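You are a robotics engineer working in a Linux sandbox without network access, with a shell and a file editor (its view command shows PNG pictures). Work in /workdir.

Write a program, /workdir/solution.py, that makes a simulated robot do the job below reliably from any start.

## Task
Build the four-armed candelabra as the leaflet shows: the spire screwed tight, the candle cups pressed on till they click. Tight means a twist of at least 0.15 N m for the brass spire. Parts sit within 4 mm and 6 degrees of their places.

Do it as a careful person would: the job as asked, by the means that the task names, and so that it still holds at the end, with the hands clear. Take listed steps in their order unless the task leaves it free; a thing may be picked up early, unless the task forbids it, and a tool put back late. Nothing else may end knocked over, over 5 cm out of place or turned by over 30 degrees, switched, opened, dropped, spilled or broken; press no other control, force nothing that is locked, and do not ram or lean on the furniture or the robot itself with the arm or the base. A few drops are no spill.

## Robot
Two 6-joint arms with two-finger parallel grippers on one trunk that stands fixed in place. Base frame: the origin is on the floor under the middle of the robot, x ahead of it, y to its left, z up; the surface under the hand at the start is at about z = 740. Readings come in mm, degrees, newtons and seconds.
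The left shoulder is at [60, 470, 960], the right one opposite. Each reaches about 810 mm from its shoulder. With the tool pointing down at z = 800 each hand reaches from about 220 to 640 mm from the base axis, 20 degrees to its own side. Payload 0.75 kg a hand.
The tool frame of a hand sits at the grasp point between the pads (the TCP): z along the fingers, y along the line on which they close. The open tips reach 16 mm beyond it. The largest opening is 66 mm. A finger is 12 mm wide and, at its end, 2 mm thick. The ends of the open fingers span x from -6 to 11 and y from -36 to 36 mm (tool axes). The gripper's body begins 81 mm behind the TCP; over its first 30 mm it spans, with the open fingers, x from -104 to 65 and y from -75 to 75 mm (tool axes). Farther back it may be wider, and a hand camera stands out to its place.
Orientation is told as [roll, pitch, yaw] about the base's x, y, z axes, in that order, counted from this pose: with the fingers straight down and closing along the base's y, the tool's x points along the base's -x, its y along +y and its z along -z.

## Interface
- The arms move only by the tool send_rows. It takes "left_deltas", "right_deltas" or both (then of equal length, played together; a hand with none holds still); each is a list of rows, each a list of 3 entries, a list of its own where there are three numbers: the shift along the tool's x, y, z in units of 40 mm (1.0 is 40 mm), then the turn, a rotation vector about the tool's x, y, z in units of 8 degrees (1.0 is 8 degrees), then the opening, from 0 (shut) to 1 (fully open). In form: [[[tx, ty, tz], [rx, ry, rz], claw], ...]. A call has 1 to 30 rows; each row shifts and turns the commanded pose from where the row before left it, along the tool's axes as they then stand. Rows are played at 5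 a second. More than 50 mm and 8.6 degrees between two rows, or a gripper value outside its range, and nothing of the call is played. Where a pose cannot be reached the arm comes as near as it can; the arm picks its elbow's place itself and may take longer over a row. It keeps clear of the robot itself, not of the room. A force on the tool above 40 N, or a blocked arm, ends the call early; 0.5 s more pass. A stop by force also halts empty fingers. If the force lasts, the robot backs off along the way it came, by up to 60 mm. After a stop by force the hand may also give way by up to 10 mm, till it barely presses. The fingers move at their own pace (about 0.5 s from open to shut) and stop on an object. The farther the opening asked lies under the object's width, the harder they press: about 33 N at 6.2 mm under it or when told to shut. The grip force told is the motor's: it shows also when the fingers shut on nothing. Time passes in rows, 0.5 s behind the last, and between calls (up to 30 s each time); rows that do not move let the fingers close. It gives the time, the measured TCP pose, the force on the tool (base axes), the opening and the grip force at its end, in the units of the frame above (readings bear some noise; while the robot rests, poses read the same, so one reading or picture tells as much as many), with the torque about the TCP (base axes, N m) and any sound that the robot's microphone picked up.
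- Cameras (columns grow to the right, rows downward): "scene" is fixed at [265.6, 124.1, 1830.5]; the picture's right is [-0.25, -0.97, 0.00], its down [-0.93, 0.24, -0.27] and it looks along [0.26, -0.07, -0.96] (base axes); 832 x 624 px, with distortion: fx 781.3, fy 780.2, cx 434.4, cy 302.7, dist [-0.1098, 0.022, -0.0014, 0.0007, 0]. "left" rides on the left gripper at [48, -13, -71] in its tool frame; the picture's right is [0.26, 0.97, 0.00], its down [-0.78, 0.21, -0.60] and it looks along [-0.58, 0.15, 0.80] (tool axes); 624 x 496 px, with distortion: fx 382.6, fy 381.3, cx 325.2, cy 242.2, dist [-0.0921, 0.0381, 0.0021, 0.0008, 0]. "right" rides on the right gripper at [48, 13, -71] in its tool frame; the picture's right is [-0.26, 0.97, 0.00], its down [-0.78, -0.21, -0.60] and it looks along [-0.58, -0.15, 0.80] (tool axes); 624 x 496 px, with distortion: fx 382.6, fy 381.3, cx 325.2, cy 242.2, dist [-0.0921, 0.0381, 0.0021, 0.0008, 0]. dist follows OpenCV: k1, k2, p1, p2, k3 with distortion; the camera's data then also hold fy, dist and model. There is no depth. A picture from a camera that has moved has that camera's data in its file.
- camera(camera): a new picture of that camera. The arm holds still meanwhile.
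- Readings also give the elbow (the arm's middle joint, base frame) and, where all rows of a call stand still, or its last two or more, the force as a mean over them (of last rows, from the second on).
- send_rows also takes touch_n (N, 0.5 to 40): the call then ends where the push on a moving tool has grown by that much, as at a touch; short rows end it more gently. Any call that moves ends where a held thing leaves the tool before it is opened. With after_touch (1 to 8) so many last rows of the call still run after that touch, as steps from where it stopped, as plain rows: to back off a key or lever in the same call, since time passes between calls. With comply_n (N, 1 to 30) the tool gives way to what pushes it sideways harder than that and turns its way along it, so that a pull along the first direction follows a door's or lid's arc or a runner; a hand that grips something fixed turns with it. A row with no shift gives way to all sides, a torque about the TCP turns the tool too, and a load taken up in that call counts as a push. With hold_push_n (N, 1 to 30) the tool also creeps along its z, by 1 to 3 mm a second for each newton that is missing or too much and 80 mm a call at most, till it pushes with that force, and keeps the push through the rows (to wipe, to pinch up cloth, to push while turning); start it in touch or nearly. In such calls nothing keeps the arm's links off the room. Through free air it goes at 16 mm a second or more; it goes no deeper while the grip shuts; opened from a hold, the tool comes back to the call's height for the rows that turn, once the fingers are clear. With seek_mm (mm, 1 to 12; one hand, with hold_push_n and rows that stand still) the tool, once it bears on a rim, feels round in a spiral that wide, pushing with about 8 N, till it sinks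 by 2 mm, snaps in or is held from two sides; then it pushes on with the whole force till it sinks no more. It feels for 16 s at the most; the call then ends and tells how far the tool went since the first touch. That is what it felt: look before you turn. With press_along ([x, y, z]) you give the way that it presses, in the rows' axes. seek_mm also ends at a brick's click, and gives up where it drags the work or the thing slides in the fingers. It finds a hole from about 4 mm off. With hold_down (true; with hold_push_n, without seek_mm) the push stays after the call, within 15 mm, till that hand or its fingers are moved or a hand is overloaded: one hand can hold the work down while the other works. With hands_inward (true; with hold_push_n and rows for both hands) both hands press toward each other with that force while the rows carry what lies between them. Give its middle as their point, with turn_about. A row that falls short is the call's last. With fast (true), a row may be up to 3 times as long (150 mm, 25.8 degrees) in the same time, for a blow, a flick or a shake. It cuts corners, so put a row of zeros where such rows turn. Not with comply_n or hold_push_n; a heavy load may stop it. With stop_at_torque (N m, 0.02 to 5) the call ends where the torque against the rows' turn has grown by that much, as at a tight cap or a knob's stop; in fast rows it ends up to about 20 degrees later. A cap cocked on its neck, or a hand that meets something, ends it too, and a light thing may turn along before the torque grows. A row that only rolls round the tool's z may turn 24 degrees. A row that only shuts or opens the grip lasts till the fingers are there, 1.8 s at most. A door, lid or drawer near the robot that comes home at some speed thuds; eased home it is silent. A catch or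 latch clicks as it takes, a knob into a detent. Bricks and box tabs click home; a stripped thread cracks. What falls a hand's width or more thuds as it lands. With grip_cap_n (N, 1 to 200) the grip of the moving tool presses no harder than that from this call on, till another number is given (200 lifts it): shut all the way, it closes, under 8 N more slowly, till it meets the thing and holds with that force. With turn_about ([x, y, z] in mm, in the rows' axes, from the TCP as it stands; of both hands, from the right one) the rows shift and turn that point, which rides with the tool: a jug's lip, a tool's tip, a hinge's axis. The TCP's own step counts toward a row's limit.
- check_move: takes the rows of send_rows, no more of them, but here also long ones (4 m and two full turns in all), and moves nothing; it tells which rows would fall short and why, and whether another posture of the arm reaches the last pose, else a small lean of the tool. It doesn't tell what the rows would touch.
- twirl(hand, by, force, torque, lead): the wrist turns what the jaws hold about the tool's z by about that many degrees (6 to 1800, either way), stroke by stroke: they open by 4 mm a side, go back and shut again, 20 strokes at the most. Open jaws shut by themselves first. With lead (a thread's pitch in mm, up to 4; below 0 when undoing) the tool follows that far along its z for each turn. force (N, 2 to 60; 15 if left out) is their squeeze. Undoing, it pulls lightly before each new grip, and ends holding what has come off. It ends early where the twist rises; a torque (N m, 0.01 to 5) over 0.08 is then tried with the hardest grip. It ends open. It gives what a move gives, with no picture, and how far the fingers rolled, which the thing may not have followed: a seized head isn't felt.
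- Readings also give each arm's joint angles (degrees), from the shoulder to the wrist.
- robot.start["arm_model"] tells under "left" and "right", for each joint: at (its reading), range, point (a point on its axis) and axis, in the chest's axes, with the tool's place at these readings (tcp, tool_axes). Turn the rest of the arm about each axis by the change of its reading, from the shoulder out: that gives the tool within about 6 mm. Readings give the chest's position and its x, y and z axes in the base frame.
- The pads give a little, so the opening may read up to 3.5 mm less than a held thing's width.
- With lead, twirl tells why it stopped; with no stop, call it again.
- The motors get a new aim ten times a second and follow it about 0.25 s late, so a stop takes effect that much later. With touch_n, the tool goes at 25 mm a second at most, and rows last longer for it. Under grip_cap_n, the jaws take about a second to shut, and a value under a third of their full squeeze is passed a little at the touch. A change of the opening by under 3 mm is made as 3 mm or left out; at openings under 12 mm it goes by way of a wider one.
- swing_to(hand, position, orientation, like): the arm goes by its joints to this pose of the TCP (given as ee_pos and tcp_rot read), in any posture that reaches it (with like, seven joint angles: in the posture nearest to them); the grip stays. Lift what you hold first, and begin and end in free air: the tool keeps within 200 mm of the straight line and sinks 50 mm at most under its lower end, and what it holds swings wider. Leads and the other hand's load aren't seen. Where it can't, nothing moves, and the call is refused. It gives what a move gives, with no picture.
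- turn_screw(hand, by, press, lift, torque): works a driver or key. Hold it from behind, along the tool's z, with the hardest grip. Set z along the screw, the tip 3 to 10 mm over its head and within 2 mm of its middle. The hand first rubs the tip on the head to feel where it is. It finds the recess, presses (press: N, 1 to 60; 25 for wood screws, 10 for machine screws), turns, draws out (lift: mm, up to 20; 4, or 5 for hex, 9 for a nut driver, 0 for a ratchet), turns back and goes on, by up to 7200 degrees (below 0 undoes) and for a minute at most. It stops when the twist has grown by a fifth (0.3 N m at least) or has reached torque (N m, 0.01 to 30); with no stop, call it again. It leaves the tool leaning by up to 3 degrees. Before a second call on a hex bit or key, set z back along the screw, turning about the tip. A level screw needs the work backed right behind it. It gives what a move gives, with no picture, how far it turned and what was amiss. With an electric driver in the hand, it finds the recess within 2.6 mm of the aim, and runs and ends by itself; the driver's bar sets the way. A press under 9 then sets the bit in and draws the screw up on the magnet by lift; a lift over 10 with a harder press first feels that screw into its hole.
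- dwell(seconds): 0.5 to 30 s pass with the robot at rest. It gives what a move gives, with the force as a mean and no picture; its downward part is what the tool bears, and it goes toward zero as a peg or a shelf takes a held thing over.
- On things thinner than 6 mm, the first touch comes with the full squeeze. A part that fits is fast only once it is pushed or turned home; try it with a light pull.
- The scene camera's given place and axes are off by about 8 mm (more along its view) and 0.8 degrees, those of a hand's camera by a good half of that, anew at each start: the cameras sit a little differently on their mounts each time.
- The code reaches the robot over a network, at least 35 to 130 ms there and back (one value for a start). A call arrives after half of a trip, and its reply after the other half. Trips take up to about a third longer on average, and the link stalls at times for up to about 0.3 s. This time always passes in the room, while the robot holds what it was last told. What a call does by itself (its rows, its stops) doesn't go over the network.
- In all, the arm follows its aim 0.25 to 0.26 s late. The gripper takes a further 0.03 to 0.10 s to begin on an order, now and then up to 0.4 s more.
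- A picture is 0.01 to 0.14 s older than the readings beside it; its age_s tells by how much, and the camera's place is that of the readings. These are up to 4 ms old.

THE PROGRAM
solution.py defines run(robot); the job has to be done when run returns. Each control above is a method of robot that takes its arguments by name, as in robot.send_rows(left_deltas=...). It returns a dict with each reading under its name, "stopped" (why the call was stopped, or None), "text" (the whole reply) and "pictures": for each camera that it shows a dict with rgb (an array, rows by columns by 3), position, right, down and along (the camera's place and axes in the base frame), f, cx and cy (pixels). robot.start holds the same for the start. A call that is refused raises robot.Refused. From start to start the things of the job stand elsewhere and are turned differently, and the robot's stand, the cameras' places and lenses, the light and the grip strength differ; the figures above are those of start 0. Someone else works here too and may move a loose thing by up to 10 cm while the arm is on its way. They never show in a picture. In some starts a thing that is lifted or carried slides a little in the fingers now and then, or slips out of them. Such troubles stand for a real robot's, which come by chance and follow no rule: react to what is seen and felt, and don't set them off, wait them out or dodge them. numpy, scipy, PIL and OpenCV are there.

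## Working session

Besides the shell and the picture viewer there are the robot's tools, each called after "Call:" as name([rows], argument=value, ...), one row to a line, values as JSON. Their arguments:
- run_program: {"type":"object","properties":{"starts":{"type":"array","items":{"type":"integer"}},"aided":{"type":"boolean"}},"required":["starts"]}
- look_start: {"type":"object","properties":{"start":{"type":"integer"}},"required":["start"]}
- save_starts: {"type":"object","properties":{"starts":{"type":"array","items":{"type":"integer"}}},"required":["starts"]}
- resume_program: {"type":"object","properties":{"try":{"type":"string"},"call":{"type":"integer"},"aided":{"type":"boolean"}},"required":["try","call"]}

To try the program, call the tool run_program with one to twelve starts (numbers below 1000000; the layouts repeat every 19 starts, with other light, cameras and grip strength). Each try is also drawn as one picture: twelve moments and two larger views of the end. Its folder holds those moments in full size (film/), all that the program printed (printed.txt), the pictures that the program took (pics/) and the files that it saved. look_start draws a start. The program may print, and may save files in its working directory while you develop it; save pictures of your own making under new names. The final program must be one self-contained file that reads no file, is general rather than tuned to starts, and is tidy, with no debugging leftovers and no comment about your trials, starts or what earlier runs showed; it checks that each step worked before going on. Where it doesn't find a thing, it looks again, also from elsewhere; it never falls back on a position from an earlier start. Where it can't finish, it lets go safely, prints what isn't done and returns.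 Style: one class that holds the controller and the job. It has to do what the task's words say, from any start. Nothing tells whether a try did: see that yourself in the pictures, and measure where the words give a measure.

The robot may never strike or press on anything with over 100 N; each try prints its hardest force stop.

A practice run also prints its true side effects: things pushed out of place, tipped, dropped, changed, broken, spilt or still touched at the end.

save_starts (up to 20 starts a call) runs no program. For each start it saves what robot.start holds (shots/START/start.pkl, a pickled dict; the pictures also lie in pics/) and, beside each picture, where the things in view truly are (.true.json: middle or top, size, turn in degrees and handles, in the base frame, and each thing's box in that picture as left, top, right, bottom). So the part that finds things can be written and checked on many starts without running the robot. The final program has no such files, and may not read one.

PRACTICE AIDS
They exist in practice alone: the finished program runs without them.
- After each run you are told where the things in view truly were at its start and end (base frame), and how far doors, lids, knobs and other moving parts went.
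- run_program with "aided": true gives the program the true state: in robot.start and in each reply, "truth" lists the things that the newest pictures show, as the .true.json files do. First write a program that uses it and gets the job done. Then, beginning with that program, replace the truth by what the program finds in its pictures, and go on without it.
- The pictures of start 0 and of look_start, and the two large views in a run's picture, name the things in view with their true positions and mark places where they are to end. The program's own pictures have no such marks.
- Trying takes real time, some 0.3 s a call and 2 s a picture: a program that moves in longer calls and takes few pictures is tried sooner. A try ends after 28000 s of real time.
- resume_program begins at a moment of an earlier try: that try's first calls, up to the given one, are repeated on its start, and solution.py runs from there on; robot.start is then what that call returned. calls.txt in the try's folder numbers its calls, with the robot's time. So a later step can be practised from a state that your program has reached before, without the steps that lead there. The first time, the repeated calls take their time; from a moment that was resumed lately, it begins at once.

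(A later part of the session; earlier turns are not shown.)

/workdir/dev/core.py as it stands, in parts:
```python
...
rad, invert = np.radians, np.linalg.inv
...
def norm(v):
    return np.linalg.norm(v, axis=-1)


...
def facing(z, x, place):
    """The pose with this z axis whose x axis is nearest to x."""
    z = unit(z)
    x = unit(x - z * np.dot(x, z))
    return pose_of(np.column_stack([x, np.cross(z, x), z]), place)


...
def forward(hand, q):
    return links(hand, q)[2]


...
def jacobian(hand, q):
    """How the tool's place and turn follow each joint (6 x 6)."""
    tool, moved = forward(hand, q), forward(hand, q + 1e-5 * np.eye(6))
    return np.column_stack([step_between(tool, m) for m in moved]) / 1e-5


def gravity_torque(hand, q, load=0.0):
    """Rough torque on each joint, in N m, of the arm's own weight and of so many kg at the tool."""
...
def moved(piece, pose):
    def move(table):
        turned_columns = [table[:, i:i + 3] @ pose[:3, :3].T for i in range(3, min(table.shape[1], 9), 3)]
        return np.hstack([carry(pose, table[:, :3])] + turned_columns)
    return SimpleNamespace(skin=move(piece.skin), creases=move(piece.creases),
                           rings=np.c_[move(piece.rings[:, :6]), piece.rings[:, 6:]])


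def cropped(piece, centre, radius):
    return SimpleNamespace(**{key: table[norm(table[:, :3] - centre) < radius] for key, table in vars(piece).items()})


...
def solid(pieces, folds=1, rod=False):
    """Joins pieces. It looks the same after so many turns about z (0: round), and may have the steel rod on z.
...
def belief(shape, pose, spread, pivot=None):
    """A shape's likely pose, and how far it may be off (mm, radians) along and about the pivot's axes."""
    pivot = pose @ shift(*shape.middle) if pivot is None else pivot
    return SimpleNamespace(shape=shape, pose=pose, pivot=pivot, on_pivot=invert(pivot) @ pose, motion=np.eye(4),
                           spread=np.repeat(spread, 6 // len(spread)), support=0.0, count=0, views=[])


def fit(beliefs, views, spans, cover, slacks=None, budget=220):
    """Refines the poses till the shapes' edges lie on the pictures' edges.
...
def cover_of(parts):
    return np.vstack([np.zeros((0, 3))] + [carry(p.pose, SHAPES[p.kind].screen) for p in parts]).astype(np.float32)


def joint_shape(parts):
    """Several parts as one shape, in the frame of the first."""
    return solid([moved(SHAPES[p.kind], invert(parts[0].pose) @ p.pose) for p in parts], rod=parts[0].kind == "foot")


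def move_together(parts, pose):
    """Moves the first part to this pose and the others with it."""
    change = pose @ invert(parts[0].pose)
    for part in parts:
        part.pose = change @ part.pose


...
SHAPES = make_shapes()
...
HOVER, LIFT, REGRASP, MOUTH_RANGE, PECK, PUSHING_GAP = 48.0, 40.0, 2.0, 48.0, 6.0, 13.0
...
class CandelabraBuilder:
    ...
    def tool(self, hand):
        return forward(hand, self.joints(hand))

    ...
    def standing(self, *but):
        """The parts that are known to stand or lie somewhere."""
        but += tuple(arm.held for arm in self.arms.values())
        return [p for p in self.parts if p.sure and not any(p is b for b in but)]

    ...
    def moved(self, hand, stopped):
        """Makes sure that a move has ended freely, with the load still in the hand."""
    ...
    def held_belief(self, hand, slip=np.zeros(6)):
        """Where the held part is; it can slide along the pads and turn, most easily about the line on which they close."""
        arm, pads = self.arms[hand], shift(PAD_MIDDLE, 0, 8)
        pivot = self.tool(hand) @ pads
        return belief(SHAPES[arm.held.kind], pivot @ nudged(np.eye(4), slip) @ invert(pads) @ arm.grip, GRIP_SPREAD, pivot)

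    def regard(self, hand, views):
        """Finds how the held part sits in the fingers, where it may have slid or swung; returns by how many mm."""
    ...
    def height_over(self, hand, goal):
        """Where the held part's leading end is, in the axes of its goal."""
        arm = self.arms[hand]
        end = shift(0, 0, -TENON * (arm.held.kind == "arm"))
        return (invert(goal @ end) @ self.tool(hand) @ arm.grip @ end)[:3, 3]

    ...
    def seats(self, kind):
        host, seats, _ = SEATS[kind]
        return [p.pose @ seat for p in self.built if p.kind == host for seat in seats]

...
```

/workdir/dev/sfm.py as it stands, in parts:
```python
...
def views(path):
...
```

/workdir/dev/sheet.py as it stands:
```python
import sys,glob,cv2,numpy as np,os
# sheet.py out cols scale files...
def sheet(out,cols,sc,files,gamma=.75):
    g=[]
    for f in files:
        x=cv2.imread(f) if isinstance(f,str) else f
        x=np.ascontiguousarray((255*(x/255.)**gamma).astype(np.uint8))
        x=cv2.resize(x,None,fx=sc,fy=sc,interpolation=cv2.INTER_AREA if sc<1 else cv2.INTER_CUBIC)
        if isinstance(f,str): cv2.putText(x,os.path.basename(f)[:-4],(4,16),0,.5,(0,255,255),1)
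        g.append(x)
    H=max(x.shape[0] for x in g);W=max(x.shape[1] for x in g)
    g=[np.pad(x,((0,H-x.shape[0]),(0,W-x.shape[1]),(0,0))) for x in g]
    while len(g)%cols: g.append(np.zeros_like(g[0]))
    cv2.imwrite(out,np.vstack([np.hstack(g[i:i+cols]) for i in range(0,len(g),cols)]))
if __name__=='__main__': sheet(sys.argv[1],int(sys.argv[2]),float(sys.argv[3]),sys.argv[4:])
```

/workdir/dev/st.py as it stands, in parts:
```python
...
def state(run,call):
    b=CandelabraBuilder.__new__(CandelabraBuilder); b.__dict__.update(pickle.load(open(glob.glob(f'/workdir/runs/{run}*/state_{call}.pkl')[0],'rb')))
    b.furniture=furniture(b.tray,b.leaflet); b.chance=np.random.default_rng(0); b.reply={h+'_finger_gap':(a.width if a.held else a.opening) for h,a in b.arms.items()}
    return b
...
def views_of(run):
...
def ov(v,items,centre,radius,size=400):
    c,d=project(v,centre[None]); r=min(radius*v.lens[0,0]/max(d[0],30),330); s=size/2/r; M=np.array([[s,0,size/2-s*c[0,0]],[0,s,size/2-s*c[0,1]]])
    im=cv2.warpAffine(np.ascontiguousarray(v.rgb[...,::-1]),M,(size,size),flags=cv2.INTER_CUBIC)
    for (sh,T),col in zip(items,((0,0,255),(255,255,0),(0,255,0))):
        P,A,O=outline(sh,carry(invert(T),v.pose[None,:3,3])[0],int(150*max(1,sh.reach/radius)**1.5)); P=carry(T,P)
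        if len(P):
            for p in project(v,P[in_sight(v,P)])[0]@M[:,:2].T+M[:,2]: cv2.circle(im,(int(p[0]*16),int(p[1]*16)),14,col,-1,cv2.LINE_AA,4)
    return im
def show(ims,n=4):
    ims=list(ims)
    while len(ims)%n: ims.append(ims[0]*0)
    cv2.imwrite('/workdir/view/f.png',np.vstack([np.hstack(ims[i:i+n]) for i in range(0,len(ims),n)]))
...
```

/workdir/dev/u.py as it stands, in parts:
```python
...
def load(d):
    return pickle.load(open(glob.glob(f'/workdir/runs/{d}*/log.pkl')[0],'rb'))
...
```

View /workdir/view/f.png

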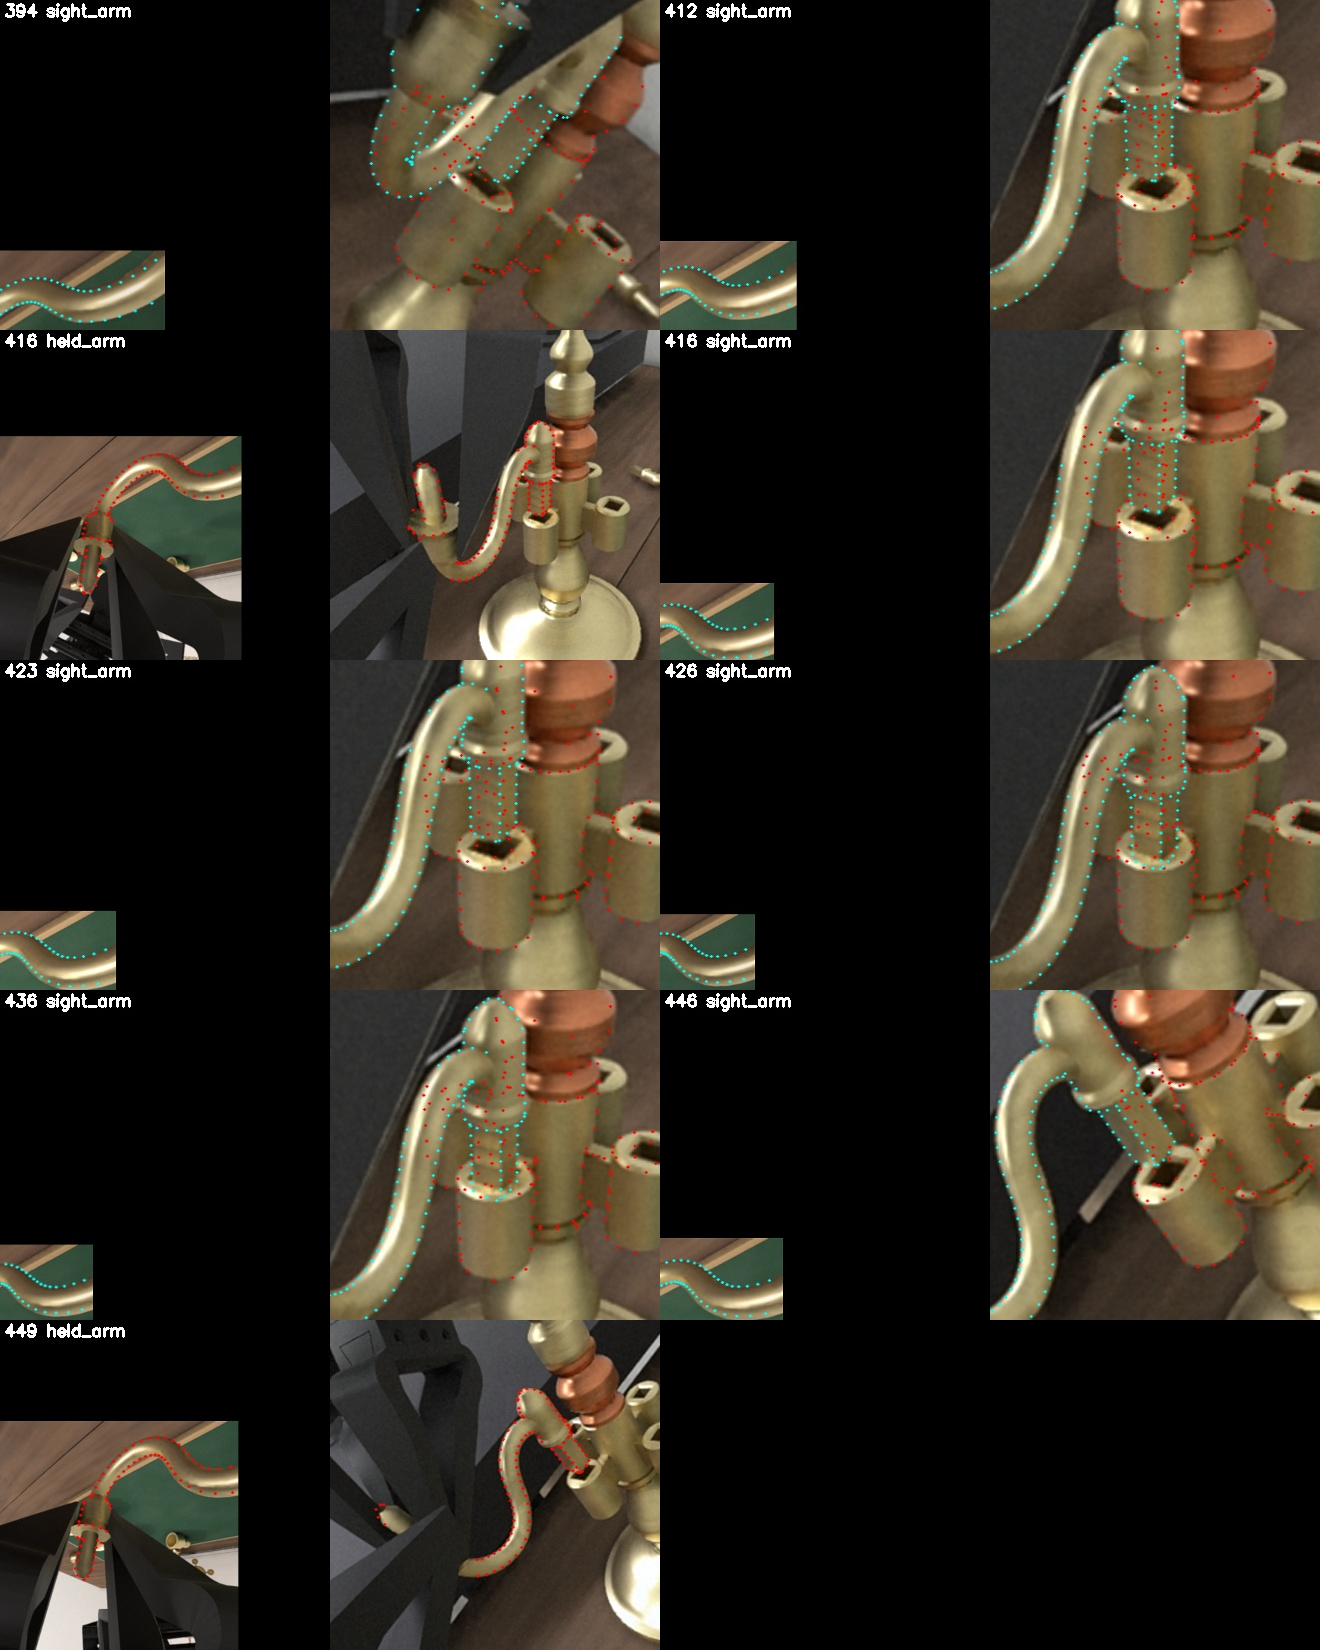

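```bash
cd /workdir/dev && cat u.py; cat > j1.py <<'E'
from u import *
L=load(sys.argv[1]); h={'l':'left','r':'right'}[sys.argv[2]]; a0,a1=int(sys.argv[3]),int(sys.argv[4])
np.set_printoptions(precision=2,suppress=True,linewidth=220)
pq=pc=None
for n,c,a,r,arms in L['calls']:
    if a0<=n<=a1:
        q,cmd=arms[h]
        if pq is not None: print(n,'dq',np.degrees(q-pq),'dcmd',np.degrees(cmd-pc),'q-cmd',np.degrees(q-cmd),'dp',(forward(h,q)-forward(h,pq))[:3,3].round(1),r[h+'_finger_gap'])
        else: print('q',np.degrees(q),'tau',gravity_torque(h,q,.09),'\nJ',(jacobian(h,q)[:3]*np.pi/180))
        pq,pc=q,cmd
a=L['arms'][h]; print(np.degrees(a.lag),np.degrees(a.usual_lag))
E
python3 j1.py 036_start75 l 390 450
```

```text
import os; os.environ["OPENBLAS_NUM_THREADS"]="1"
import sys,pickle,time,json,glob; sys.path.insert(0,'/workdir/dev')
from core import *
from sheet import sheet
np.set_printoptions(precision=1, suppress=True, linewidth=200)
def load(d):
    return pickle.load(open(glob.glob(f'/workdir/runs/{d}*/log.pkl')[0],'rb'))
def bgr(v): return np.ascontiguousarray(v.rgb[...,::-1])
def builder(L):
    b=CandelabraBuilder.__new__(CandelabraBuilder); b.arms=L['arms']; b.scene_errors=L['scene']; b.casts={c:colour_cast([v for v in L['views'][:19] if v.camera==c]) for c in ('scene',)+HANDS}; return b
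def oldviews(run,b):
    out={}
    for f in sorted(glob.glob(f'/workdir/runs/{run}/pics/*.png')):
        j=json.load(open(f[:-4]+'.json')); cam=f[:-4].split('_')[-1]
        if cam=='scene': continue
        told=told_camera_pose(j); T=told@invert(b.arms[cam].mount)
        qs=[inverse(cam,T,s) for s in (1,-1)]
        v=SimpleNamespace(camera=cam,rgb=cv2.imread(f)[...,::-1].copy(),lens=np.array([[j['f'],0,j['cx']],[0,j['fy'],j['cy']],[0,0,1.]]),dist=np.array(j['dist'],float),told=told,motors={cam:qs[0],OTHER[cam]:PARK},gaps={h:66 for h in HANDS},maps=None,qs=qs)
        out[int(os.path.basename(f)[:3])]=b.locate(v)
    return out
def ortho(v,frame,xr,yr,sc=8,grid=5):
    """picture resampled on the frame's x-z plane"""
    xs=np.arange(xr[0],xr[1],1/sc); zs=np.arange(yr[1],yr[0],-1/sc)
    X,Z=np.meshgrid(xs,zs); p,_=project(v,carry(frame,np.c_[X.ravel(),0*X.ravel(),Z.ravel()]))
    im=cv2.remap(bgr(v),p.reshape(X.shape+(2,)).astype(np.float32),None,cv2.INTER_CUBIC); o=im.copy()
    for x in range(int(np.ceil(xr[0]/grid))*grid,int(xr[1]),grid):
        i=int((x-xr[0])*sc); o[:,i]=(255,0,0) if x%10 else (0,0,255)
        if x%10==0: cv2.putText(im,str(x),(i-8,12),0,.4,(0,0,0),1); cv2.putText(o,str(x),(i-8,12),0,.4,(0,0,0),1)
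    for z in range(int(np.ceil(yr[0]/grid))*grid+grid,int(yr[1]),grid):
        i=int((yr[1]-z)*sc); o[i]=(255,0,0) if z%10 else (0,0,255)
        if z%10==0: cv2.putText(im,str(z),(0,i),0,.4,(0,0,0),1); cv2.putText(o,str(z),(0,i),0,.4,(0,0,0),1)
    return cv2.addWeighted(im,.65,o,.35,0)
def ray(v,px):
    return unit(np.c_[undistort(v,px),np.ones(len(px))]@v.pose[:3,:3].T)
def onplane(v,px,z):
    r=ray(v,np.array(px,float)); e=v.pose[:3,3]; return e+r*((np.asarray(z)-e[2])/r[:,2])[:,None]
def loadb(d):
    L=load(d); b=builder(L)
    for v in L['views']: v.maps=[]; b.locate(v)
    return L,b
def overlay(v,items,size=300,pad=1.15,cover=None,whole=False):
    """items: (shape,pose); crop round the first"""
    sh,T=items[0]; c,d=project(v,carry(T,sh.middle[None])); r=sh.reach*v.lens[0,0]/d[0]*pad if not isinstance(pad,tuple) else 0
    if isinstance(pad,tuple): c,d=project(v,carry(T,np.array([pad[:3]],float))); r=pad[3]*v.lens[0,0]/d[0]
    s=size/2/r; M=np.array([[s,0,size/2-s*c[0,0]],[0,s,size/2-s*c[0,1]]]); sz=(size,size)
    if whole: s=whole; M=np.array([[s,0,(s-1)/2],[0,s,(s-1)/2]],float); sz=(int(v.rgb.shape[1]*s),int(v.rgb.shape[0]*s))
    im=cv2.warpAffine(bgr(v),M,sz,flags=cv2.INTER_CUBIC)
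    for sh,T in items:
        P,A,O=outline(sh,carry(invert(T),v.pose[None,:3,3])[0],int(max(150,size*.9)) if not isinstance(pad,tuple) else 5000); P=carry(T,P); ok=in_sight(v,P,cover)
        for p,o in zip(project(v,P[ok])[0]@M[:,:2].T+M[:,2],O[ok]): cv2.circle(im,(int(p[0]*16),int(p[1]*16)),14,(0,0,255) if o else (255,0,255),-1,cv2.LINE_AA,4)
    return im
def seen_share(v,sh,T): return in_sight(v,carry(T,sh.cloud[::7,:3])).mean()
KIND={'candelabra foot':'foot','baluster stem':'stem','four-way hub':'hub','copper knop':'knop','brass spire':'spire','scroll arm':'arm','drip pan':'pan','candle cup':'cup'}
def surv(n):
    L=pickle.load(open(f'/workdir/surv/{n}.pkl','rb')); b=builder(L)
    for v in L['views']: v.maps=[]; b.locate(v)
    T=[]
    for v in L['views']:
        for t in (v.truth or []):
            if not any(norm(np.subtract(t['centre'],o['centre']))<5 for o in T): T.append(t)
    L['truth']=T
    return L,b
q [66.82 45.12 49.06 -6.61 65.47  3.95] tau [ 0.    9.3   4.05  0.08  0.32 -0.  ] 
J [[ -9.86  -0.26  -1.43  -2.91  -1.13   0.  ]
 [ -4.62   0.62   3.34  -1.22   3.07   0.  ]
 [  0.   -10.88  -6.44  -0.36  -1.2    0.  ]]
392 dq [ 0.   -0.1   0.35  0.01 -0.38  0.17] dcmd [ 0.04 -0.1   0.27 -0.05 -0.18  0.07] q-cmd [-0.34  2.72 -0.35  0.32  0.52 -0.48] dp [-0.1 -0.1 -0.7] 16.0
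395 dq [ 0.21 -0.06  0.06 -0.68  0.3   0.28] dcmd [ 0.12  2.16 -1.46 -0.38  1.17  0.  ] q-cmd [-0.24  0.51  1.16  0.02 -0.34 -0.19] dp [-0.5  0.9  0.2] 16.0
396 dq [ 0.01  0.14  1.55  0.29 -1.68  0.04] dcmd [-0.6   0.4   2.58  0.37 -2.37  0.  ] q-cmd [ 0.36  0.25  0.14 -0.06  0.35 -0.16] dp [-1.4 -0.1 -9.6] 15.5
401 dq [-0.03 -0.92 -0.72  0.2   1.78 -0.01] dcmd [ 0.   -2.78 -2.51  0.    2.49 -0.34] q-cmd [ 0.33  2.11  1.93  0.14 -0.36  0.17] dp [-0.9  2.3 12.4] 15.5
402 dq [-0.04 -0.08 -0.2  -0.01  0.03  0.02] dcmd [0. 0. 0. 0. 0. 0.] q-cmd [ 0.29  2.03  1.73  0.13 -0.34  0.2 ] dp [ 0.7 -0.5  2.2] 15.5
403 dq [-1.02 -3.76  7.77  3.41 -9.05 -1.83] dcmd [-1.07 -4.25  9.28  3.76 -9.68 -1.78] q-cmd [ 0.34  2.52  0.21 -0.22  0.29  0.15] dp [ 0.1 -1.7  1.1] 15.5
404 dq [-0.   -0.02  0.01 -0.    0.01 -0.  ] dcmd [0. 0. 0. 0. 0. 0.] q-cmd [ 0.34  2.5   0.22 -0.23  0.3   0.15] dp [0.  0.1 0.1] 15.5
405 dq [-0.07 -0.18  0.27 -0.01 -0.1  -0.02] dcmd [0. 0. 0. 0. 0. 0.] q-cmd [ 0.27  2.32  0.49 -0.24  0.21  0.13] dp [0.4 0.9 0.3] 15.5
408 dq [ 0.08  1.79 -1.42  0.13  0.69 -0.97] dcmd [ 0.77  3.46 -1.98  0.02  0.69 -0.76] q-cmd [-0.42  0.65  1.06 -0.13  0.21 -0.08] dp [ -0.1  -2.5 -11. ] 15.5
409 dq [ 0.01 -0.08 -0.09  0.08  0.32  0.07] dcmd [ 0.08 -1.97 -0.03 -0.32  0.07  0.66] q-cmd [-0.49  2.55  0.99  0.27  0.46 -0.66] dp [-0.5  0.4  1. ] 15.5
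410 dq [ 0.39  0.19 -0.06 -0.57 -0.03  0.63] dcmd [ 0.07  1.95  0.87 -0.07 -0.07  0.09] q-cmd [-0.18  0.78  0.06 -0.23  0.5  -0.12] dp [-2.2 -1.3 -1.5] 15.5
413 dq [-0.31 -0.05  0.02  0.85 -0.07 -0.62] dcmd [-0.83 -2.02  0.23  0.68 -0.19 -0.95] q-cmd [ 0.34  2.75 -0.15 -0.05  0.62  0.2 ] dp [0.8 0.2 0.4] 15.5
414 dq [ 0.02  0.    1.02  0.01 -2.    0.  ] dcmd [-0.01  2.3   1.36 -0.11 -1.77 -0.07] q-cmd [ 0.36  0.45 -0.49  0.07  0.39  0.27] dp [ 0.5 -2.2 -3.9] 15.5
417 dq [-0.07 -0.37 -0.47 -0.05  0.52 -0.27] dcmd [ 0.   -2.41 -1.93 -0.05  0.55  0.  ] q-cmd [0.29 2.5  0.97 0.07 0.35 0.  ] dp [ 1.1 -0.1  6.4] 15.5
420 dq [ 0.36 -3.31  7.26 -0.86 -7.56  1.06] dcmd [ 0.9  -3.13  7.84 -0.88 -7.48  1.22] q-cmd [-0.25  2.32  0.4   0.09  0.28 -0.15] dp [-3.8  2.3 -0.7] 15.5
421 dq [ 0.    0.23 -0.07 -0.17 -0.04 -0.08] dcmd [-0.63  1.91 -0.89 -0.05  0.04 -0.47] q-cmd [ 0.38  0.64  1.21 -0.02  0.19  0.24] dp [ 0.5 -0.1 -1.9] 15.5
424 dq [-0.08  0.37  0.58  0.18 -1.73 -0.38] dcmd [-0.09  0.48  1.94  0.35 -1.54 -0.31] q-cmd [ 0.39  0.53 -0.15 -0.19 -0.01  0.17] dp [ 1.1 -2.2 -5.1] 15.5
427 dq [-0.03 -0.46 -0.42 -0.    0.81 -0.13] dcmd [ 0.   -2.39 -1.84 -0.31  0.66  0.  ] q-cmd [0.36 2.45 1.27 0.12 0.14 0.04] dp [0.3 0.5 6.5] 15.5
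430 dq [-0.03  0.31 -0.7  -0.28  1.77  0.5 ] dcmd [ 0.01  2.13 -0.67  0.    1.63  0.66] q-cmd [ 0.32  0.63  1.24 -0.16  0.28 -0.11] dp [ 0.1  3.  -1.6] 15.5
431 dq [ 0.    0.09 -0.18  0.19  0.07 -0.02] dcmd [ 0.63  0.02 -0.07  0.22  0.   -0.43] q-cmd [-0.3   0.7   1.13 -0.18  0.35  0.3 ] dp [-0.3 -0.7  0.2] 15.5
434 dq [ 0.11  0.53  0.48 -0.12 -1.73 -0.28] dcmd [ 0.13  0.63  1.74  0.   -1.5   0.06] q-cmd [-0.32  0.6  -0.13 -0.3   0.13 -0.05] dp [ 0.1 -3.1 -6.1] 15.5
437 dq [ 0.08 -0.27 -1.   -0.06  1.08 -0.29] dcmd [ 0.   -2.32 -1.94 -0.44  0.86  0.  ] q-cmd [-0.24  2.64  0.81  0.07  0.34 -0.34] dp [-0.  -1.3  8. ] 15.5
438 dq [ 0.01 -0.44 -0.99  0.1   1.1  -0.01] dcmd [ 0.   -0.14 -1.08  0.01  1.09  0.  ] q-cmd [-0.23  2.34  0.89  0.17  0.36 -0.36] dp [ 0.2 -1.   9.7] 15.5
439 dq [ 0.03 -0.05 -0.03  0.06 -0.01 -0.01] dcmd [0. 0. 0. 0. 0. 0.] q-cmd [-0.2   2.29  0.86  0.23  0.35 -0.36] dp [-0.4 -0.4  0.8] 15.5
442 dq [-0.04  0.98  0.05  0.28  0.74  1.12] dcmd [-0.72  2.4   0.86  0.69  0.75  1.04] q-cmd [ 0.48  0.87  0.05 -0.17  0.34 -0.28] dp [ -1.5   2.8 -12.3] 15.5
443 dq [-0.1  -0.36  0.53  0.3  -0.19  0.09] dcmd [-0.07 -1.8   0.1   0.   -0.07  0.  ] q-cmd [ 0.45  2.32  0.48  0.13  0.22 -0.19] dp [-0.3  1.4  0.5] 15.5
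444 dq [-0.03  0.05 -0.14 -0.46  0.06  0.14] dcmd [-0.02  1.7  -1.   -0.15  0.04  0.  ] q-cmd [ 0.43  0.67  1.34 -0.18  0.24 -0.05] dp [1.6 0.3 0.4] 15.5
447 dq [ 0.11 -0.03  1.82  0.09 -3.39 -0.83] dcmd [ 0.8   0.02  3.2   0.02 -3.07 -0.97] q-cmd [-0.26  0.62 -0.04 -0.11 -0.08  0.1 ] dp [-0.6 -3.3 -6.4] 15.5
[[ 0.17 -0.22 -0.04  0.43  0.12  0.29]
 [ 0.    0.16 -0.01  0.22  0.12 -0.33]] [[-0.02 -0.06 -0.08  0.09 -0.04  0.09]
 [ 0.1   0.12  0.22 -0.03 -0.07 -0.12]]
```

```bash
cd /workdir && cat src/d_fit.py; cat dev/st.py; awk -F'[][]' '$2>=386 && $2<=470' runs/036_start75/log.txt | grep -E "work sup" | cut -c1-190
```

```text
# ---------------------------------------------------------------- the robot's own shape


def block(*slices):
    """A convex block through rectangles (z, x from, x to, y from, y to)."""
    corners = np.array([[x, y, s[0]] for s in slices for x in s[1:3] for y in s[3:5]], float)
    hull = ConvexHull(corners)
    return SimpleNamespace(planes=np.unique(hull.equations.round(6), axis=0).astype(np.float32), corners=corners,
                           faces=corners[hull.simplices])


def surface(shape):
    """Points all over a block."""
    a, b = (w.ravel() for w in np.meshgrid(*[np.linspace(0, 1, 120)] * 2))
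    return np.vstack([shape.corners, *(np.c_[a, b, 1 - a - b][a + b <= 1] @ shape.faces)])


FINGER_SLICES = np.array([[15.5, -1.5, 8, 0, 2.2], [-35, -22, 22, 3.5, 25], [-52, -29, 30, 5, 28], [-75, -23, 23, 5, 31]])
FINGERS = block(*FINGER_SLICES), block(*FINGER_SLICES * [1, 1, 1, -1, -1])
GRIPPER = (block([-73, -30, 30, -78, 78], [-105, -30, 30, -78, 78]),
           block([-84, -40, 30, -30, 30], [-228, -32, 32, -32, 32]),
           block([-95, -122, -40, -30, 30], [-143, -122, -40, -30, 30]),
           block([-68, 42, 60, -24, 24], [-82, 28, 67, -26, 26], [-96, 28, 60, -24, 24]))
FOREARM_BLOCK = block([-35, -FOREARM, 20, -36, 36], [45, -FOREARM, 20, -36, 36])
UPPER_BLOCK = block([-45, -UPPER_ARM, 35, -48, 48], [45, -UPPER_ARM, 35, -48, 48])


def hand_blocks(tool, gap):
    return [(f, tool @ shift(0, side * gap / 2, 0)) for f, side in zip(FINGERS, (1, -1))] + [(b, tool) for b in GRIPPER]


def arm_blocks(hand, q, gap):
    """The blocks of one arm, each with its pose."""
    elbow, wrist, tool = links(hand, q)
    upper = elbow @ turn(1, ELBOW_CRANK - np.asarray(q)[..., 2])
    return hand_blocks(tool, gap) + [(FOREARM_BLOCK, wrist), (UPPER_BLOCK, upper)]


def behind_blocks(eye, points, blocks, margin):
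    """Which points these blocks hide from the eye."""
    hidden = np.zeros(len(points), bool)
    for shape, pose in blocks:
        normals = shape.planes[:, :3] @ pose[:3, :3].T
        height = normals @ (eye - pose[:3, 3]) + shape.planes[:, 3] - margin
        slope = (points - eye) @ normals.T + 1e-9
        enter = np.where(slope < 0, -height / slope, 0).max(1)
        hidden |= (enter < np.where(slope > 0, -height / slope, 1).min(1)) & (enter > 0) & (enter < 1)
    return hidden


def behind_points(eye, points, cover, cell):
    """Which points a cloud that is dense on cells of this size hides from the eye."""
    way = points.mean(0) - eye
    frame = facing(way, np.array([0.31, 0.52, 0.79]), eye)[:3, :3].astype(np.float32)
    a, b = (points - eye) @ frame, (cover - eye.astype(np.float32)) @ frame
    cells_a, cells_b = (np.floor(p[:, :2] * (norm(way) / cell / np.maximum(p[:, 2:], 20))).astype(int) for p in (a, b))
    low, size = cells_a.min(0) - 1, np.ptp(cells_a, axis=0) + 3
    nearest = np.full(size[0] * size[1], np.inf, np.float32)
    np.minimum.at(nearest, np.clip(cells_b - low, 0, size - 1) @ [size[1], 1], b[:, 2])
    return nearest[(cells_a - low) @ [size[1], 1]] < a[:, 2] - 1.5 * cell


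def in_sight(view, points, cover=None, margin=1.0):
    """Which points lie in the picture, hidden neither by the robot nor by the covering cloud."""
    pixels, depth = project(view, points)
    seen = (depth > 30) & np.all((pixels > 4) & (pixels < np.array(view.rgb.shape[1::-1]) - 5), 1)
    if seen.any():
        seen[seen] = ~behind_blocks(view.pose[:3, 3], points[seen], view.blocks, margin)
    if seen.any() and cover is not None and len(cover):
        seen[seen] = ~behind_points(view.pose[:3, 3], points[seen], cover, 3.0)
    return seen


# ---------------------------------------------------------------- fitting outlines


def outline(shape, eye, budget):
    """Edge points seen from the eye (in the shape's frame), the way across each, and which bound the brass."""
    centre, axis, (radius, radial, axial) = shape.rings[:, :3], shape.rings[:, 3:6], shape.rings[:, 6:].T
    height = np.sum((eye - centre) * axis, 1)
    toward = eye - centre - height[:, None] * axis
    cosine = (radial * radius - axial * height) / (radial * norm(toward) + 1e-9)
    sine, valid = np.sqrt(1 - np.clip(cosine, -1, 1) ** 2), np.abs(cosine) < 1
    points, across = [], []
    for side in (1, -1):
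        spoke = cosine[:, None] * unit(toward) + side * sine[:, None] * np.cross(axis, unit(toward))
        points.append((centre + radius[:, None] * spoke)[valid])
        across.append((radial[:, None] * spoke + axial[:, None] * axis)[valid])
    place, first, second = shape.creases[:, :3], shape.creases[:, 3:6], shape.creases[:, 6:]
    front_a, front_b = (np.einsum("ij,ij->i", eye - place, n) > 0 for n in (first, second))
    outer = front_a ^ front_b
    keep = outer | (front_a & (np.einsum("ij,ij->i", first, second) < 0.5))
    way = unit(np.cross(np.cross(first[keep], second[keep]), eye - place[keep]))
    across.append(way * np.sign(np.sum(way * (first + second)[keep], 1, keepdims=True)))
    points, across = np.vstack(points + [place[keep]]), np.vstack(across)
    outer = np.r_[np.ones(2 * valid.sum(), bool), outer[keep]] & ~(shape.rod & (norm(points[:, :2]) < 5.2) & (points[:, 2] < 187))
    pick = np.flatnonzero(~behind_points(eye, points, shape.core, 1.1))
    pick = pick[::len(pick) // budget + 1]
    return points[pick], across[pick], outer[pick]


def sample(view, pixels):
    """The colour maps at these places between the pixels."""
    values = cv2.remap(colour_maps(view), pixels.astype(np.float32), None, cv2.INTER_LINEAR, borderMode=cv2.BORDER_REPLICATE)
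    return values / np.float32(MAP_SCALE)


def find_edges(view, shape, pose, span, cover, budget):
    """Searches the picture across the shape's edges, up to span mm to each side."""
    eye = view.pose[:3, 3]
    points, across, outer = outline(shape, carry(invert(pose), eye[None])[0], budget)
    points, across = carry(pose, points), across @ pose[:3, :3].T
    seen = in_sight(view, points, cover)
    if seen.sum() < 6:
        return None
    points, across, outer = points[seen], across[seen], outer[seen]
    pixels, depth = project(view, points)
    step = project(view, points + 0.1 * across)[0] - pixels
    pixel = 0.1 / norm(step)
    count = int(np.clip(span / pixel.mean(), 2, 30)) + 2
    offsets = np.arange(-count, count + 1.0)
    lines = sample(view, pixels[:, None] + offsets[:, None] * unit(step)[:, None])
    change = lines[:, 2:] - lines[:, :-2]
    strength = norm(change[..., :3])
    left, top, right = strength[:, :-2], strength[:, 1:-1], strength[:, 2:]
    place = offsets[2:-2] + np.clip(0.5 * (left - right) / (left + right - 2 * top - 1e-6), -0.5, 0.5)
    merit = (top >= left) * (top > right) * top**2 / (top**2 + (0.25 * lines[:, 2:-2, 0] + 2) ** 2)
    brass_inside = np.abs(lines[:, :-4, 3]) - np.abs(lines[:, 4:, 3])
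    merit *= np.where(outer[:, None], np.clip(0.6 + brass_inside, 0.15, 1), 0.6)
    return SimpleNamespace(points=points, across=across, pixel=pixel, place=place * pixel[:, None], merit=merit)


def belief(shape, pose, spread, pivot=None):
    """A shape's likely pose, and how far it may be off (mm, radians) along and about the pivot's axes."""
    pivot = pose @ shift(*shape.middle) if pivot is None else pivot
    return SimpleNamespace(shape=shape, pose=pose, pivot=pivot, on_pivot=invert(pivot) @ pose, motion=np.eye(4),
                           spread=np.repeat(spread, 6 // len(spread)), support=0.0, count=0, views=[])


def fit(beliefs, views, spans, cover, slacks=None, budget=220):
    """Refines the poses till the shapes' edges lie on the pictures' edges.

    Each camera may be out of place by its slack. Each belief gets its support, the share of its
    edge points that found an edge, and its doubt, the covariance of its motion. Returns the first."""
    views, first_view = [copy(v) for v in views], 6 * len(beliefs)
    prior = 1 / np.concatenate([b.spread for b in beliefs] + [np.repeat(slacks or [0.2] * len(views), 3)]) ** 2
    offsets, stiffness = np.zeros((len(views), 3)), np.diag(prior)
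    for span in spans:
        found = []
        for i, b in enumerate(beliefs):
            screen = np.vstack([cover] + [carry(o.pose, o.shape.screen) for o in beliefs if o is not b]).astype(np.float32)
            for j, view in enumerate(views):
                edges = find_edges(view, b.shape, b.pose, span, screen, budget)
                if edges:
                    across, arm = edges.across @ b.pivot[:3, :3], carry(invert(b.pivot), edges.points) - b.motion[:3, 3]
                    edges.lever, edges.owner = np.zeros((len(arm), len(prior))), np.full(len(arm), i)
                    edges.lever[:, 6 * i:6 * i + 6] = np.c_[across, np.cross(arm, across)]
                    edges.lever[:, first_view + 3 * j:first_view + 3 * j + 3] = -edges.across
                    found.append(edges)
        if not found:
            break
        width = max(e.place.shape[1] for e in found)
        place, merit = (np.vstack([np.pad(getattr(e, key), ((0, 0), (0, width - e.place.shape[1]))) for e in found])
                        for key in ("place", "merit"))
        pixel, lever, owner = (np.concatenate([getattr(e, key) for e in found]) for key in ("pixel", "lever", "owner"))
        strayed = np.concatenate([step_between(np.eye(4), b.motion) for b in beliefs] + [offsets.ravel()])
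        rows, step, noise = np.arange(len(pixel)), np.zeros(len(prior)), np.hypot(0.6 * pixel, 0.2)
        for leeway in span * np.array([0.6, 0.4, 0.3, 0.2, 0.12, 0.06, 0]):
            miss = place - (lever @ step)[:, None]
            chance = merit / (1 + (miss / np.hypot(noise, leeway)[:, None]) ** 2 / 2) ** 2
            best = chance.argmax(1)
            weight = chance[rows, best] / (8 * noise**2)
            stiffness = lever.T @ (lever * weight[:, None]) + np.diag(prior)
            step = np.linalg.solve(stiffness, lever.T @ (weight * place[rows, best]) - prior * strayed)
        for i, b in enumerate(beliefs):
            b.motion, b.count = nudged(b.motion, step[6 * i:6 * i + 6]), np.sum(owner == i)
            b.pose, b.support = b.pivot @ b.motion @ b.on_pivot, chance[owner == i].max(1).sum() / max(b.count, 1)
        for view, offset, more in zip(views, offsets, step[first_view:].reshape(-1, 3)):
            offset += more
            view.pose = shift(*more) @ view.pose
    for i, b in enumerate(beliefs):
        b.doubt, b.views = np.linalg.inv(stiffness)[6 * i:6 * i + 6, 6 * i:6 * i + 6], views
    return beliefs[0]


CONTRASTS, MAP_SCALE = np.array([[0.2, 0.2, 0.2], [0, 2, -2], [2, -2, 0]]), 60


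def colour_ratios(rgb):
    """Logarithmic brightness, warmth (red over green) and yellowness (green over blue)."""
    red, green, blue = np.moveaxis(np.log(cv2.GaussianBlur(rgb.astype(np.float32), (0, 0), 0.7) + 6), 2, 0)
    return (red + green + blue) / 3, red - green, green - blue


def colour_cast(views):
    """A camera's cast, from how the wooden table looks to it."""
    _, warm, yellow = colour_ratios(np.vstack([v.rgb[::3, ::3] for v in views]))
    wood = (np.abs(warm - 0.22) < 0.1) & (np.abs(yellow - 0.2) < 0.1)
    return float(np.median(warm[wood])) - 0.21, float(np.median(yellow[wood])) - 0.2


def colour_maps(view):
    """Per pixel, scaled: three colour measures for edges, and how much it looks like brass (1) or copper (-1)."""
    if not view.maps:
        bright, warm, yellow = colour_ratios(view.rgb)
        warm, yellow = warm - view.cast[0], yellow - view.cast[1]
        border = np.interp(warm, [-0.5, -0.25, -0.08, -0.02, 0.03, 0.12, 0.2, 0.3, 0.45],
                           [0.4, 0.35, 0.28, 0.12, 0.12, 0.28, 0.37, 0.44, 0.7])
        brass = np.clip(0.5 + (yellow - border) / 0.07, 0, 1) * np.clip((bright - 3.2) * 2, 0, 1)
        brass = np.maximum(brass, 0.5 * (view.rgb.min(2) > 235))
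        copper = np.clip((warm - 0.2 - 0.35 * np.maximum(yellow, 0.2)) / 0.06, 0, 1) * np.clip((bright - 3.2) * 2, 0, 1)
        disc = cv2.getStructuringElement(cv2.MORPH_ELLIPSE, (11, 11))
        brass = np.where(bright > 4.9, cv2.morphologyEx(brass, cv2.MORPH_CLOSE, disc), brass)
        contrast = cv2.transform(cv2.GaussianBlur(view.rgb.astype(np.float32), (0, 0), 0.7), CONTRASTS)
        view.maps.append(np.rint(MAP_SCALE * np.dstack([contrast, brass - copper])).astype(np.int16))
    return view.maps[0]
from u import *
def state(run,call):
    b=CandelabraBuilder.__new__(CandelabraBuilder); b.__dict__.update(pickle.load(open(glob.glob(f'/workdir/runs/{run}*/state_{call}.pkl')[0],'rb')))
    b.furniture=furniture(b.tray,b.leaflet); b.chance=np.random.default_rng(0); b.reply={h+'_finger_gap':(a.width if a.held else a.opening) for h,a in b.arms.items()}
    return b
def tilt(T): return round(float(np.degrees(np.arccos(-T[2,2]))))
def views_of(run):
    L=load(run); d=glob.glob(f'/workdir/runs/{run}*')[0]
    fs=sorted(glob.glob(d+'/pics/*.png'),key=lambda f:int(f.split('/')[-1].split('_')[0])); fs=[f for f in fs if not f.split('/')[-1].startswith('000_')]
    js={}
    for f in fs: js.setdefault(f.split('_')[-1][:-4],[]).append((f,np.array(json.load(open(f[:-4]+'.json'))['position'])))
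    b=CandelabraBuilder.__new__(CandelabraBuilder); b.arms=L['arms']; b.scene_errors=L['scene']; b.casts=L['casts']
    V={v.ncall:v for v in L['views']}; cur={c:0 for c in js}
    for v in L['views']:
        c=v.camera
        while norm(js[c][cur[c]][1]-v.told[:3,3])>0.05: cur[c]+=1
        v.file=js[c][cur[c]][0]; cur[c]+=1
    def get(n):
        v=copy(V[n]); v.rgb=cv2.imread(v.file)[...,::-1].copy(); v.maps=[]; return b.locate(v)
    return get,list(V)
def ov(v,items,centre,radius,size=400):
    c,d=project(v,centre[None]); r=min(radius*v.lens[0,0]/max(d[0],30),330); s=size/2/r; M=np.array([[s,0,size/2-s*c[0,0]],[0,s,size/2-s*c[0,1]]])
    im=cv2.warpAffine(np.ascontiguousarray(v.rgb[...,::-1]),M,(size,size),flags=cv2.INTER_CUBIC)
    for (sh,T),col in zip(items,((0,0,255),(255,255,0),(0,255,0))):
        P,A,O=outline(sh,carry(invert(T),v.pose[None,:3,3])[0],int(150*max(1,sh.reach/radius)**1.5)); P=carry(T,P)
        if len(P):
            for p in project(v,P[in_sight(v,P)])[0]@M[:,:2].T+M[:,2]: cv2.circle(im,(int(p[0]*16),int(p[1]*16)),14,col,-1,cv2.LINE_AA,4)
    return im
def show(ims,n=4):
    ims=list(ims)
    while len(ims)%n: ims.append(ims[0]*0)
    cv2.imwrite('/workdir/view/f.png',np.vstack([np.hstack(ims[i:i+n]) for i in range(0,len(ims),n)]))
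def sd(a,b): d=step_between(a,b); return f'{d[:3]}{np.degrees(d[3:])}'
[390]   work sup 0.27 0.27 n 261  [-0.3  3.4  0.4][-0.1  0.1 -0. ] slack [-1.4 -0.3  1.2]
[394]   work sup 0.28 0.28 n 244  [ 0.2  0.5 -0.2][-0.1  0.1 -0.1] slack [-1.2 -0.   1.4]
[407]   work sup 0.32 0.32 n 309  [-1.2 -1.4 -1.4][-0.1  0.1 -0.1] slack [-1.7 -1.1  0.8]
[412]   work sup 0.31 0.32 n 305  [ 0.1 -0.1 -0.2][-0.1  0.1 -0.2] slack [-1.6 -1.1  0.4]
[416]   work sup 0.30 0.31 n 303  [-0.1  0.  -0.2][-0.1  0.  -0.1] slack [-1.7 -1.1  0.3]
[419]   work sup 0.30 0.31 n 306  [ 0.1 -0.  -0.1][-0.1  0.   0. ] slack [-1.6 -1.1  0.3]
[423]   work sup 0.32 0.31 n 304  [-0.   0.1  0. ][-0.1  0.   0.1] slack [-1.6 -1.   0.2]
[426]   work sup 0.32 0.30 n 294  [-0.1  0.  -0. ][-0.1  0.1  0. ] slack [-1.6 -1.   0.3]
[429]   work sup 0.31 0.30 n 297  [-0.1  0.2 -0.1][-0.1  0.1  0. ] slack [-1.6 -1.   0.1]
[433]   work sup 0.31 0.32 n 310  [-0.1 -0.1  0.1][-0.1  0.1  0. ] slack [-1.7 -1.2  0.2]
[436]   work sup 0.31 0.31 n 299  [0.1 0.1 0. ][-0.1  0.1 -0. ] slack [-1.6 -1.2  0.1]
[441]   work sup 0.30 0.30 n 336  [-0.6 -1.5  0.3][-0.1  0.1 -0.1] slack [-1.2 -1.9  0.4]
[446]   work sup 0.29 0.29 n 328  [-0.  -0.1  0.1][-0.1  0.1 -0.1] slack [-1.3 -2.   0.3]
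[457]   work sup 0.31 0.31 n 230  [-0.4  0.6  1.5][-0.   0.   0.1] slack [-0.1  0.2 -0.3]
[460]   work sup 0.33 0.34 n 219  [-0.6 -0.9  0.9][-0.  0.  0.] slack [-0.1  0.2 -0.1]
[465]   work sup 0.35 0.35 n 223  [-0.7 -0.7  0.6][-0.  0.  0.] slack [-0.1  0.2 -0.1]
```

```bash
cd /workdir/dev && cat > x75.py <<'E'
from st import *
get,ns=views_of('036_start75')
def sight(b,hand,views,seat,slide,hosts,slack):
    arm=b.arms[hand]; arm.q=views[0].motors[hand]
    b.regard(hand,views[:2])
    held=b.held_belief(hand); sl=[0.2]+[slack]*(len(views)-1)
    shape, pose = joint_shape(hosts), facing(b.tray[:3, 2], hosts[0].pose[:3, 0], hosts[0].pose[:3, 3])
    w=fit([belief(shape, pose, (8, 8, 5, 0.004, 0.004, 0.02), pose), copy(held)], views, (9,6,3,2), cover_of([]), sl, 400); move_together(hosts,w.pose)
    frame, cover = hosts[0].pose, cover_of(b.standing())
    mouth = seat
    shape = solid([cropped(moved(SHAPES[p.kind], invert(frame) @ p.pose), mouth[:3, 3], MOUTH_RANGE) for p in hosts],rod=True)
    near = belief(shape, frame, (2, 2, 1.5, 0.015, 0.015, 0.015), frame @ mouth)
    fit([near, held], w.views, (5, 3, 2, 1.5, 1), cover[norm(cover - near.pivot[:3, 3]) > MOUTH_RANGE + 6], sl, 300)
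    arm.grip = invert(b.tool(hand)) @ held.pose
    g=near.pose@seat
    print(slack,'at',b.height_over(hand,g)-[0,0,slide],f'sup {near.support:.2f} {held.support:.2f}','off',*[(a.pose-v.pose)[:3,3] for a,v in zip(near.views[1:],views[1:])],'dir',(invert(g)@views[1].pose)[:3,3])
for slack in (1.5,4,10):
    b=state('036_start75',401); hand='left'
    seat=min(b.seats('arm'),key=lambda s:s[1,3]); seat=invert(b.built[0].pose)@seat
    for n in (407,412,416,423,426,436,441,446):
        print(n,end=' '); sight(b,hand,[get(n-1),get(n)],seat,22,b.built,slack)
E
python3 x75.py
```

```text
407 1.5 at [-1.4  0.7 14. ] sup 0.26 0.35 off [-1.9 -0.9  0.3] dir [156.8  90.5 130.7]
412 1.5 at [ 0.5 -1.5  4.3] sup 0.25 0.34 off [-1.7 -0.9  0.3] dir [156.5  90.5 131. ]
416 1.5 at [ 0.9 -0.3  4.1] sup 0.26 0.34 off [-2.  -0.9  0.1] dir [155.8  91.4 131.1]
423 1.5 at [ 0.3 -0.6  4.2] sup 0.26 0.34 off [-1.7 -0.9  0.1] dir [155.6  91.4 130.8]
426 1.5 at [ 2.9  1.3 -2.1] sup 0.26 0.34 off [-1.7 -1.   0.3] dir [155.2  91.1 130.8]
436 1.5 at [ 2.9  1.4 -2.2] sup 0.25 0.33 off [-1.6 -1.2  0.1] dir [154.9  90.9 130.7]
441 1.5 at [ 4.3  2.8 15. ] sup 0.30 0.35 off [-1.2 -2.1  0.8] dir [ 90.1 155.2 128. ]
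446 1.5 at [-1.1 -0.9  5.5] sup 0.28 0.35 off [-1.4 -2.2  0.4] dir [ 89.4 155.7 128.4]
407 4 at [-1.4  0.7 14.1] sup 0.26 0.35 off [-2.1 -0.7  0.2] dir [156.7  90.5 130.8]
412 4 at [ 0.2 -1.5  4. ] sup 0.25 0.35 off [-1.8 -0.9  0.3] dir [156.2  90.8 130.4]
416 4 at [ 0.9 -0.3  4.2] sup 0.26 0.34 off [-2.  -0.9  0.1] dir [155.6  91.5 131.2]
423 4 at [ 0.1 -0.6  4.1] sup 0.26 0.33 off [-1.7 -1.   0.2] dir [155.4  91.3 130.8]
426 4 at [ 2.8  1.3 -2.1] sup 0.25 0.34 off [-1.8 -1.   0.3] dir [155.1  91.1 130.8]
436 4 at [ 3.   1.5 -2.2] sup 0.26 0.34 off [-1.8 -1.1  0.1] dir [154.9  91.3 130.6]
441 4 at [ 4.   2.3 14.9] sup 0.30 0.35 off [-0.9 -2.3  1.2] dir [ 90.  155.1 127.7]
446 4 at [-1.  -0.7  5.3] sup 0.28 0.35 off [-1.7 -2.1  0.2] dir [ 89.3 155.7 128.6]
407 10 at [-1.4  0.7 14. ] sup 0.26 0.35 off [-2.1 -0.7  0.1] dir [156.9  90.4 130.8]
412 10 at [ 0.2 -1.6  4. ] sup 0.25 0.34 off [-1.8 -1.   0.4] dir [156.2  90.6 130.6]
416 10 at [ 1.  -0.3  4.1] sup 0.25 0.34 off [-2.1 -0.8  0.1] dir [155.8  91.4 131. ]
423 10 at [ 0.2 -0.6  4.2] sup 0.27 0.33 off [-1.7 -1.   0.2] dir [155.5  91.5 130.8]
426 10 at [ 2.7  1.3 -2.2] sup 0.27 0.34 off [-1.8 -0.9  0.2] dir [155.1  91.2 130.6]
436 10 at [ 2.8  1.4 -2.4] sup 0.26 0.34 off [-1.8 -1.1  0.1] dir [154.8  91.2 130.4]
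441 10 at [ 4.   2.3 14.8] sup 0.30 0.35 off [-1.  -2.3  1.1] dir [ 90.  155.  127.6]
446 10 at [-0.9 -0.6  5.5] sup 0.27 0.35 off [-1.7 -2.1  0.2] dir [ 89.4 156.1 128.4]
```

```bash
cd /workdir/dev && cat > x76.py <<'E'
from st import *
get,ns=views_of('036_start75')
b=state('036_start75',401); seat=min(b.seats('arm'),key=lambda s:s[1,3])
show([ov(get(n),[],seat[:3,3]+[0,0,4],24,450) for n in (412,416,423,426,446,449,394,398,529,532,594,598)],4)
E
python3 x76.py
```

```text
(no output)
```

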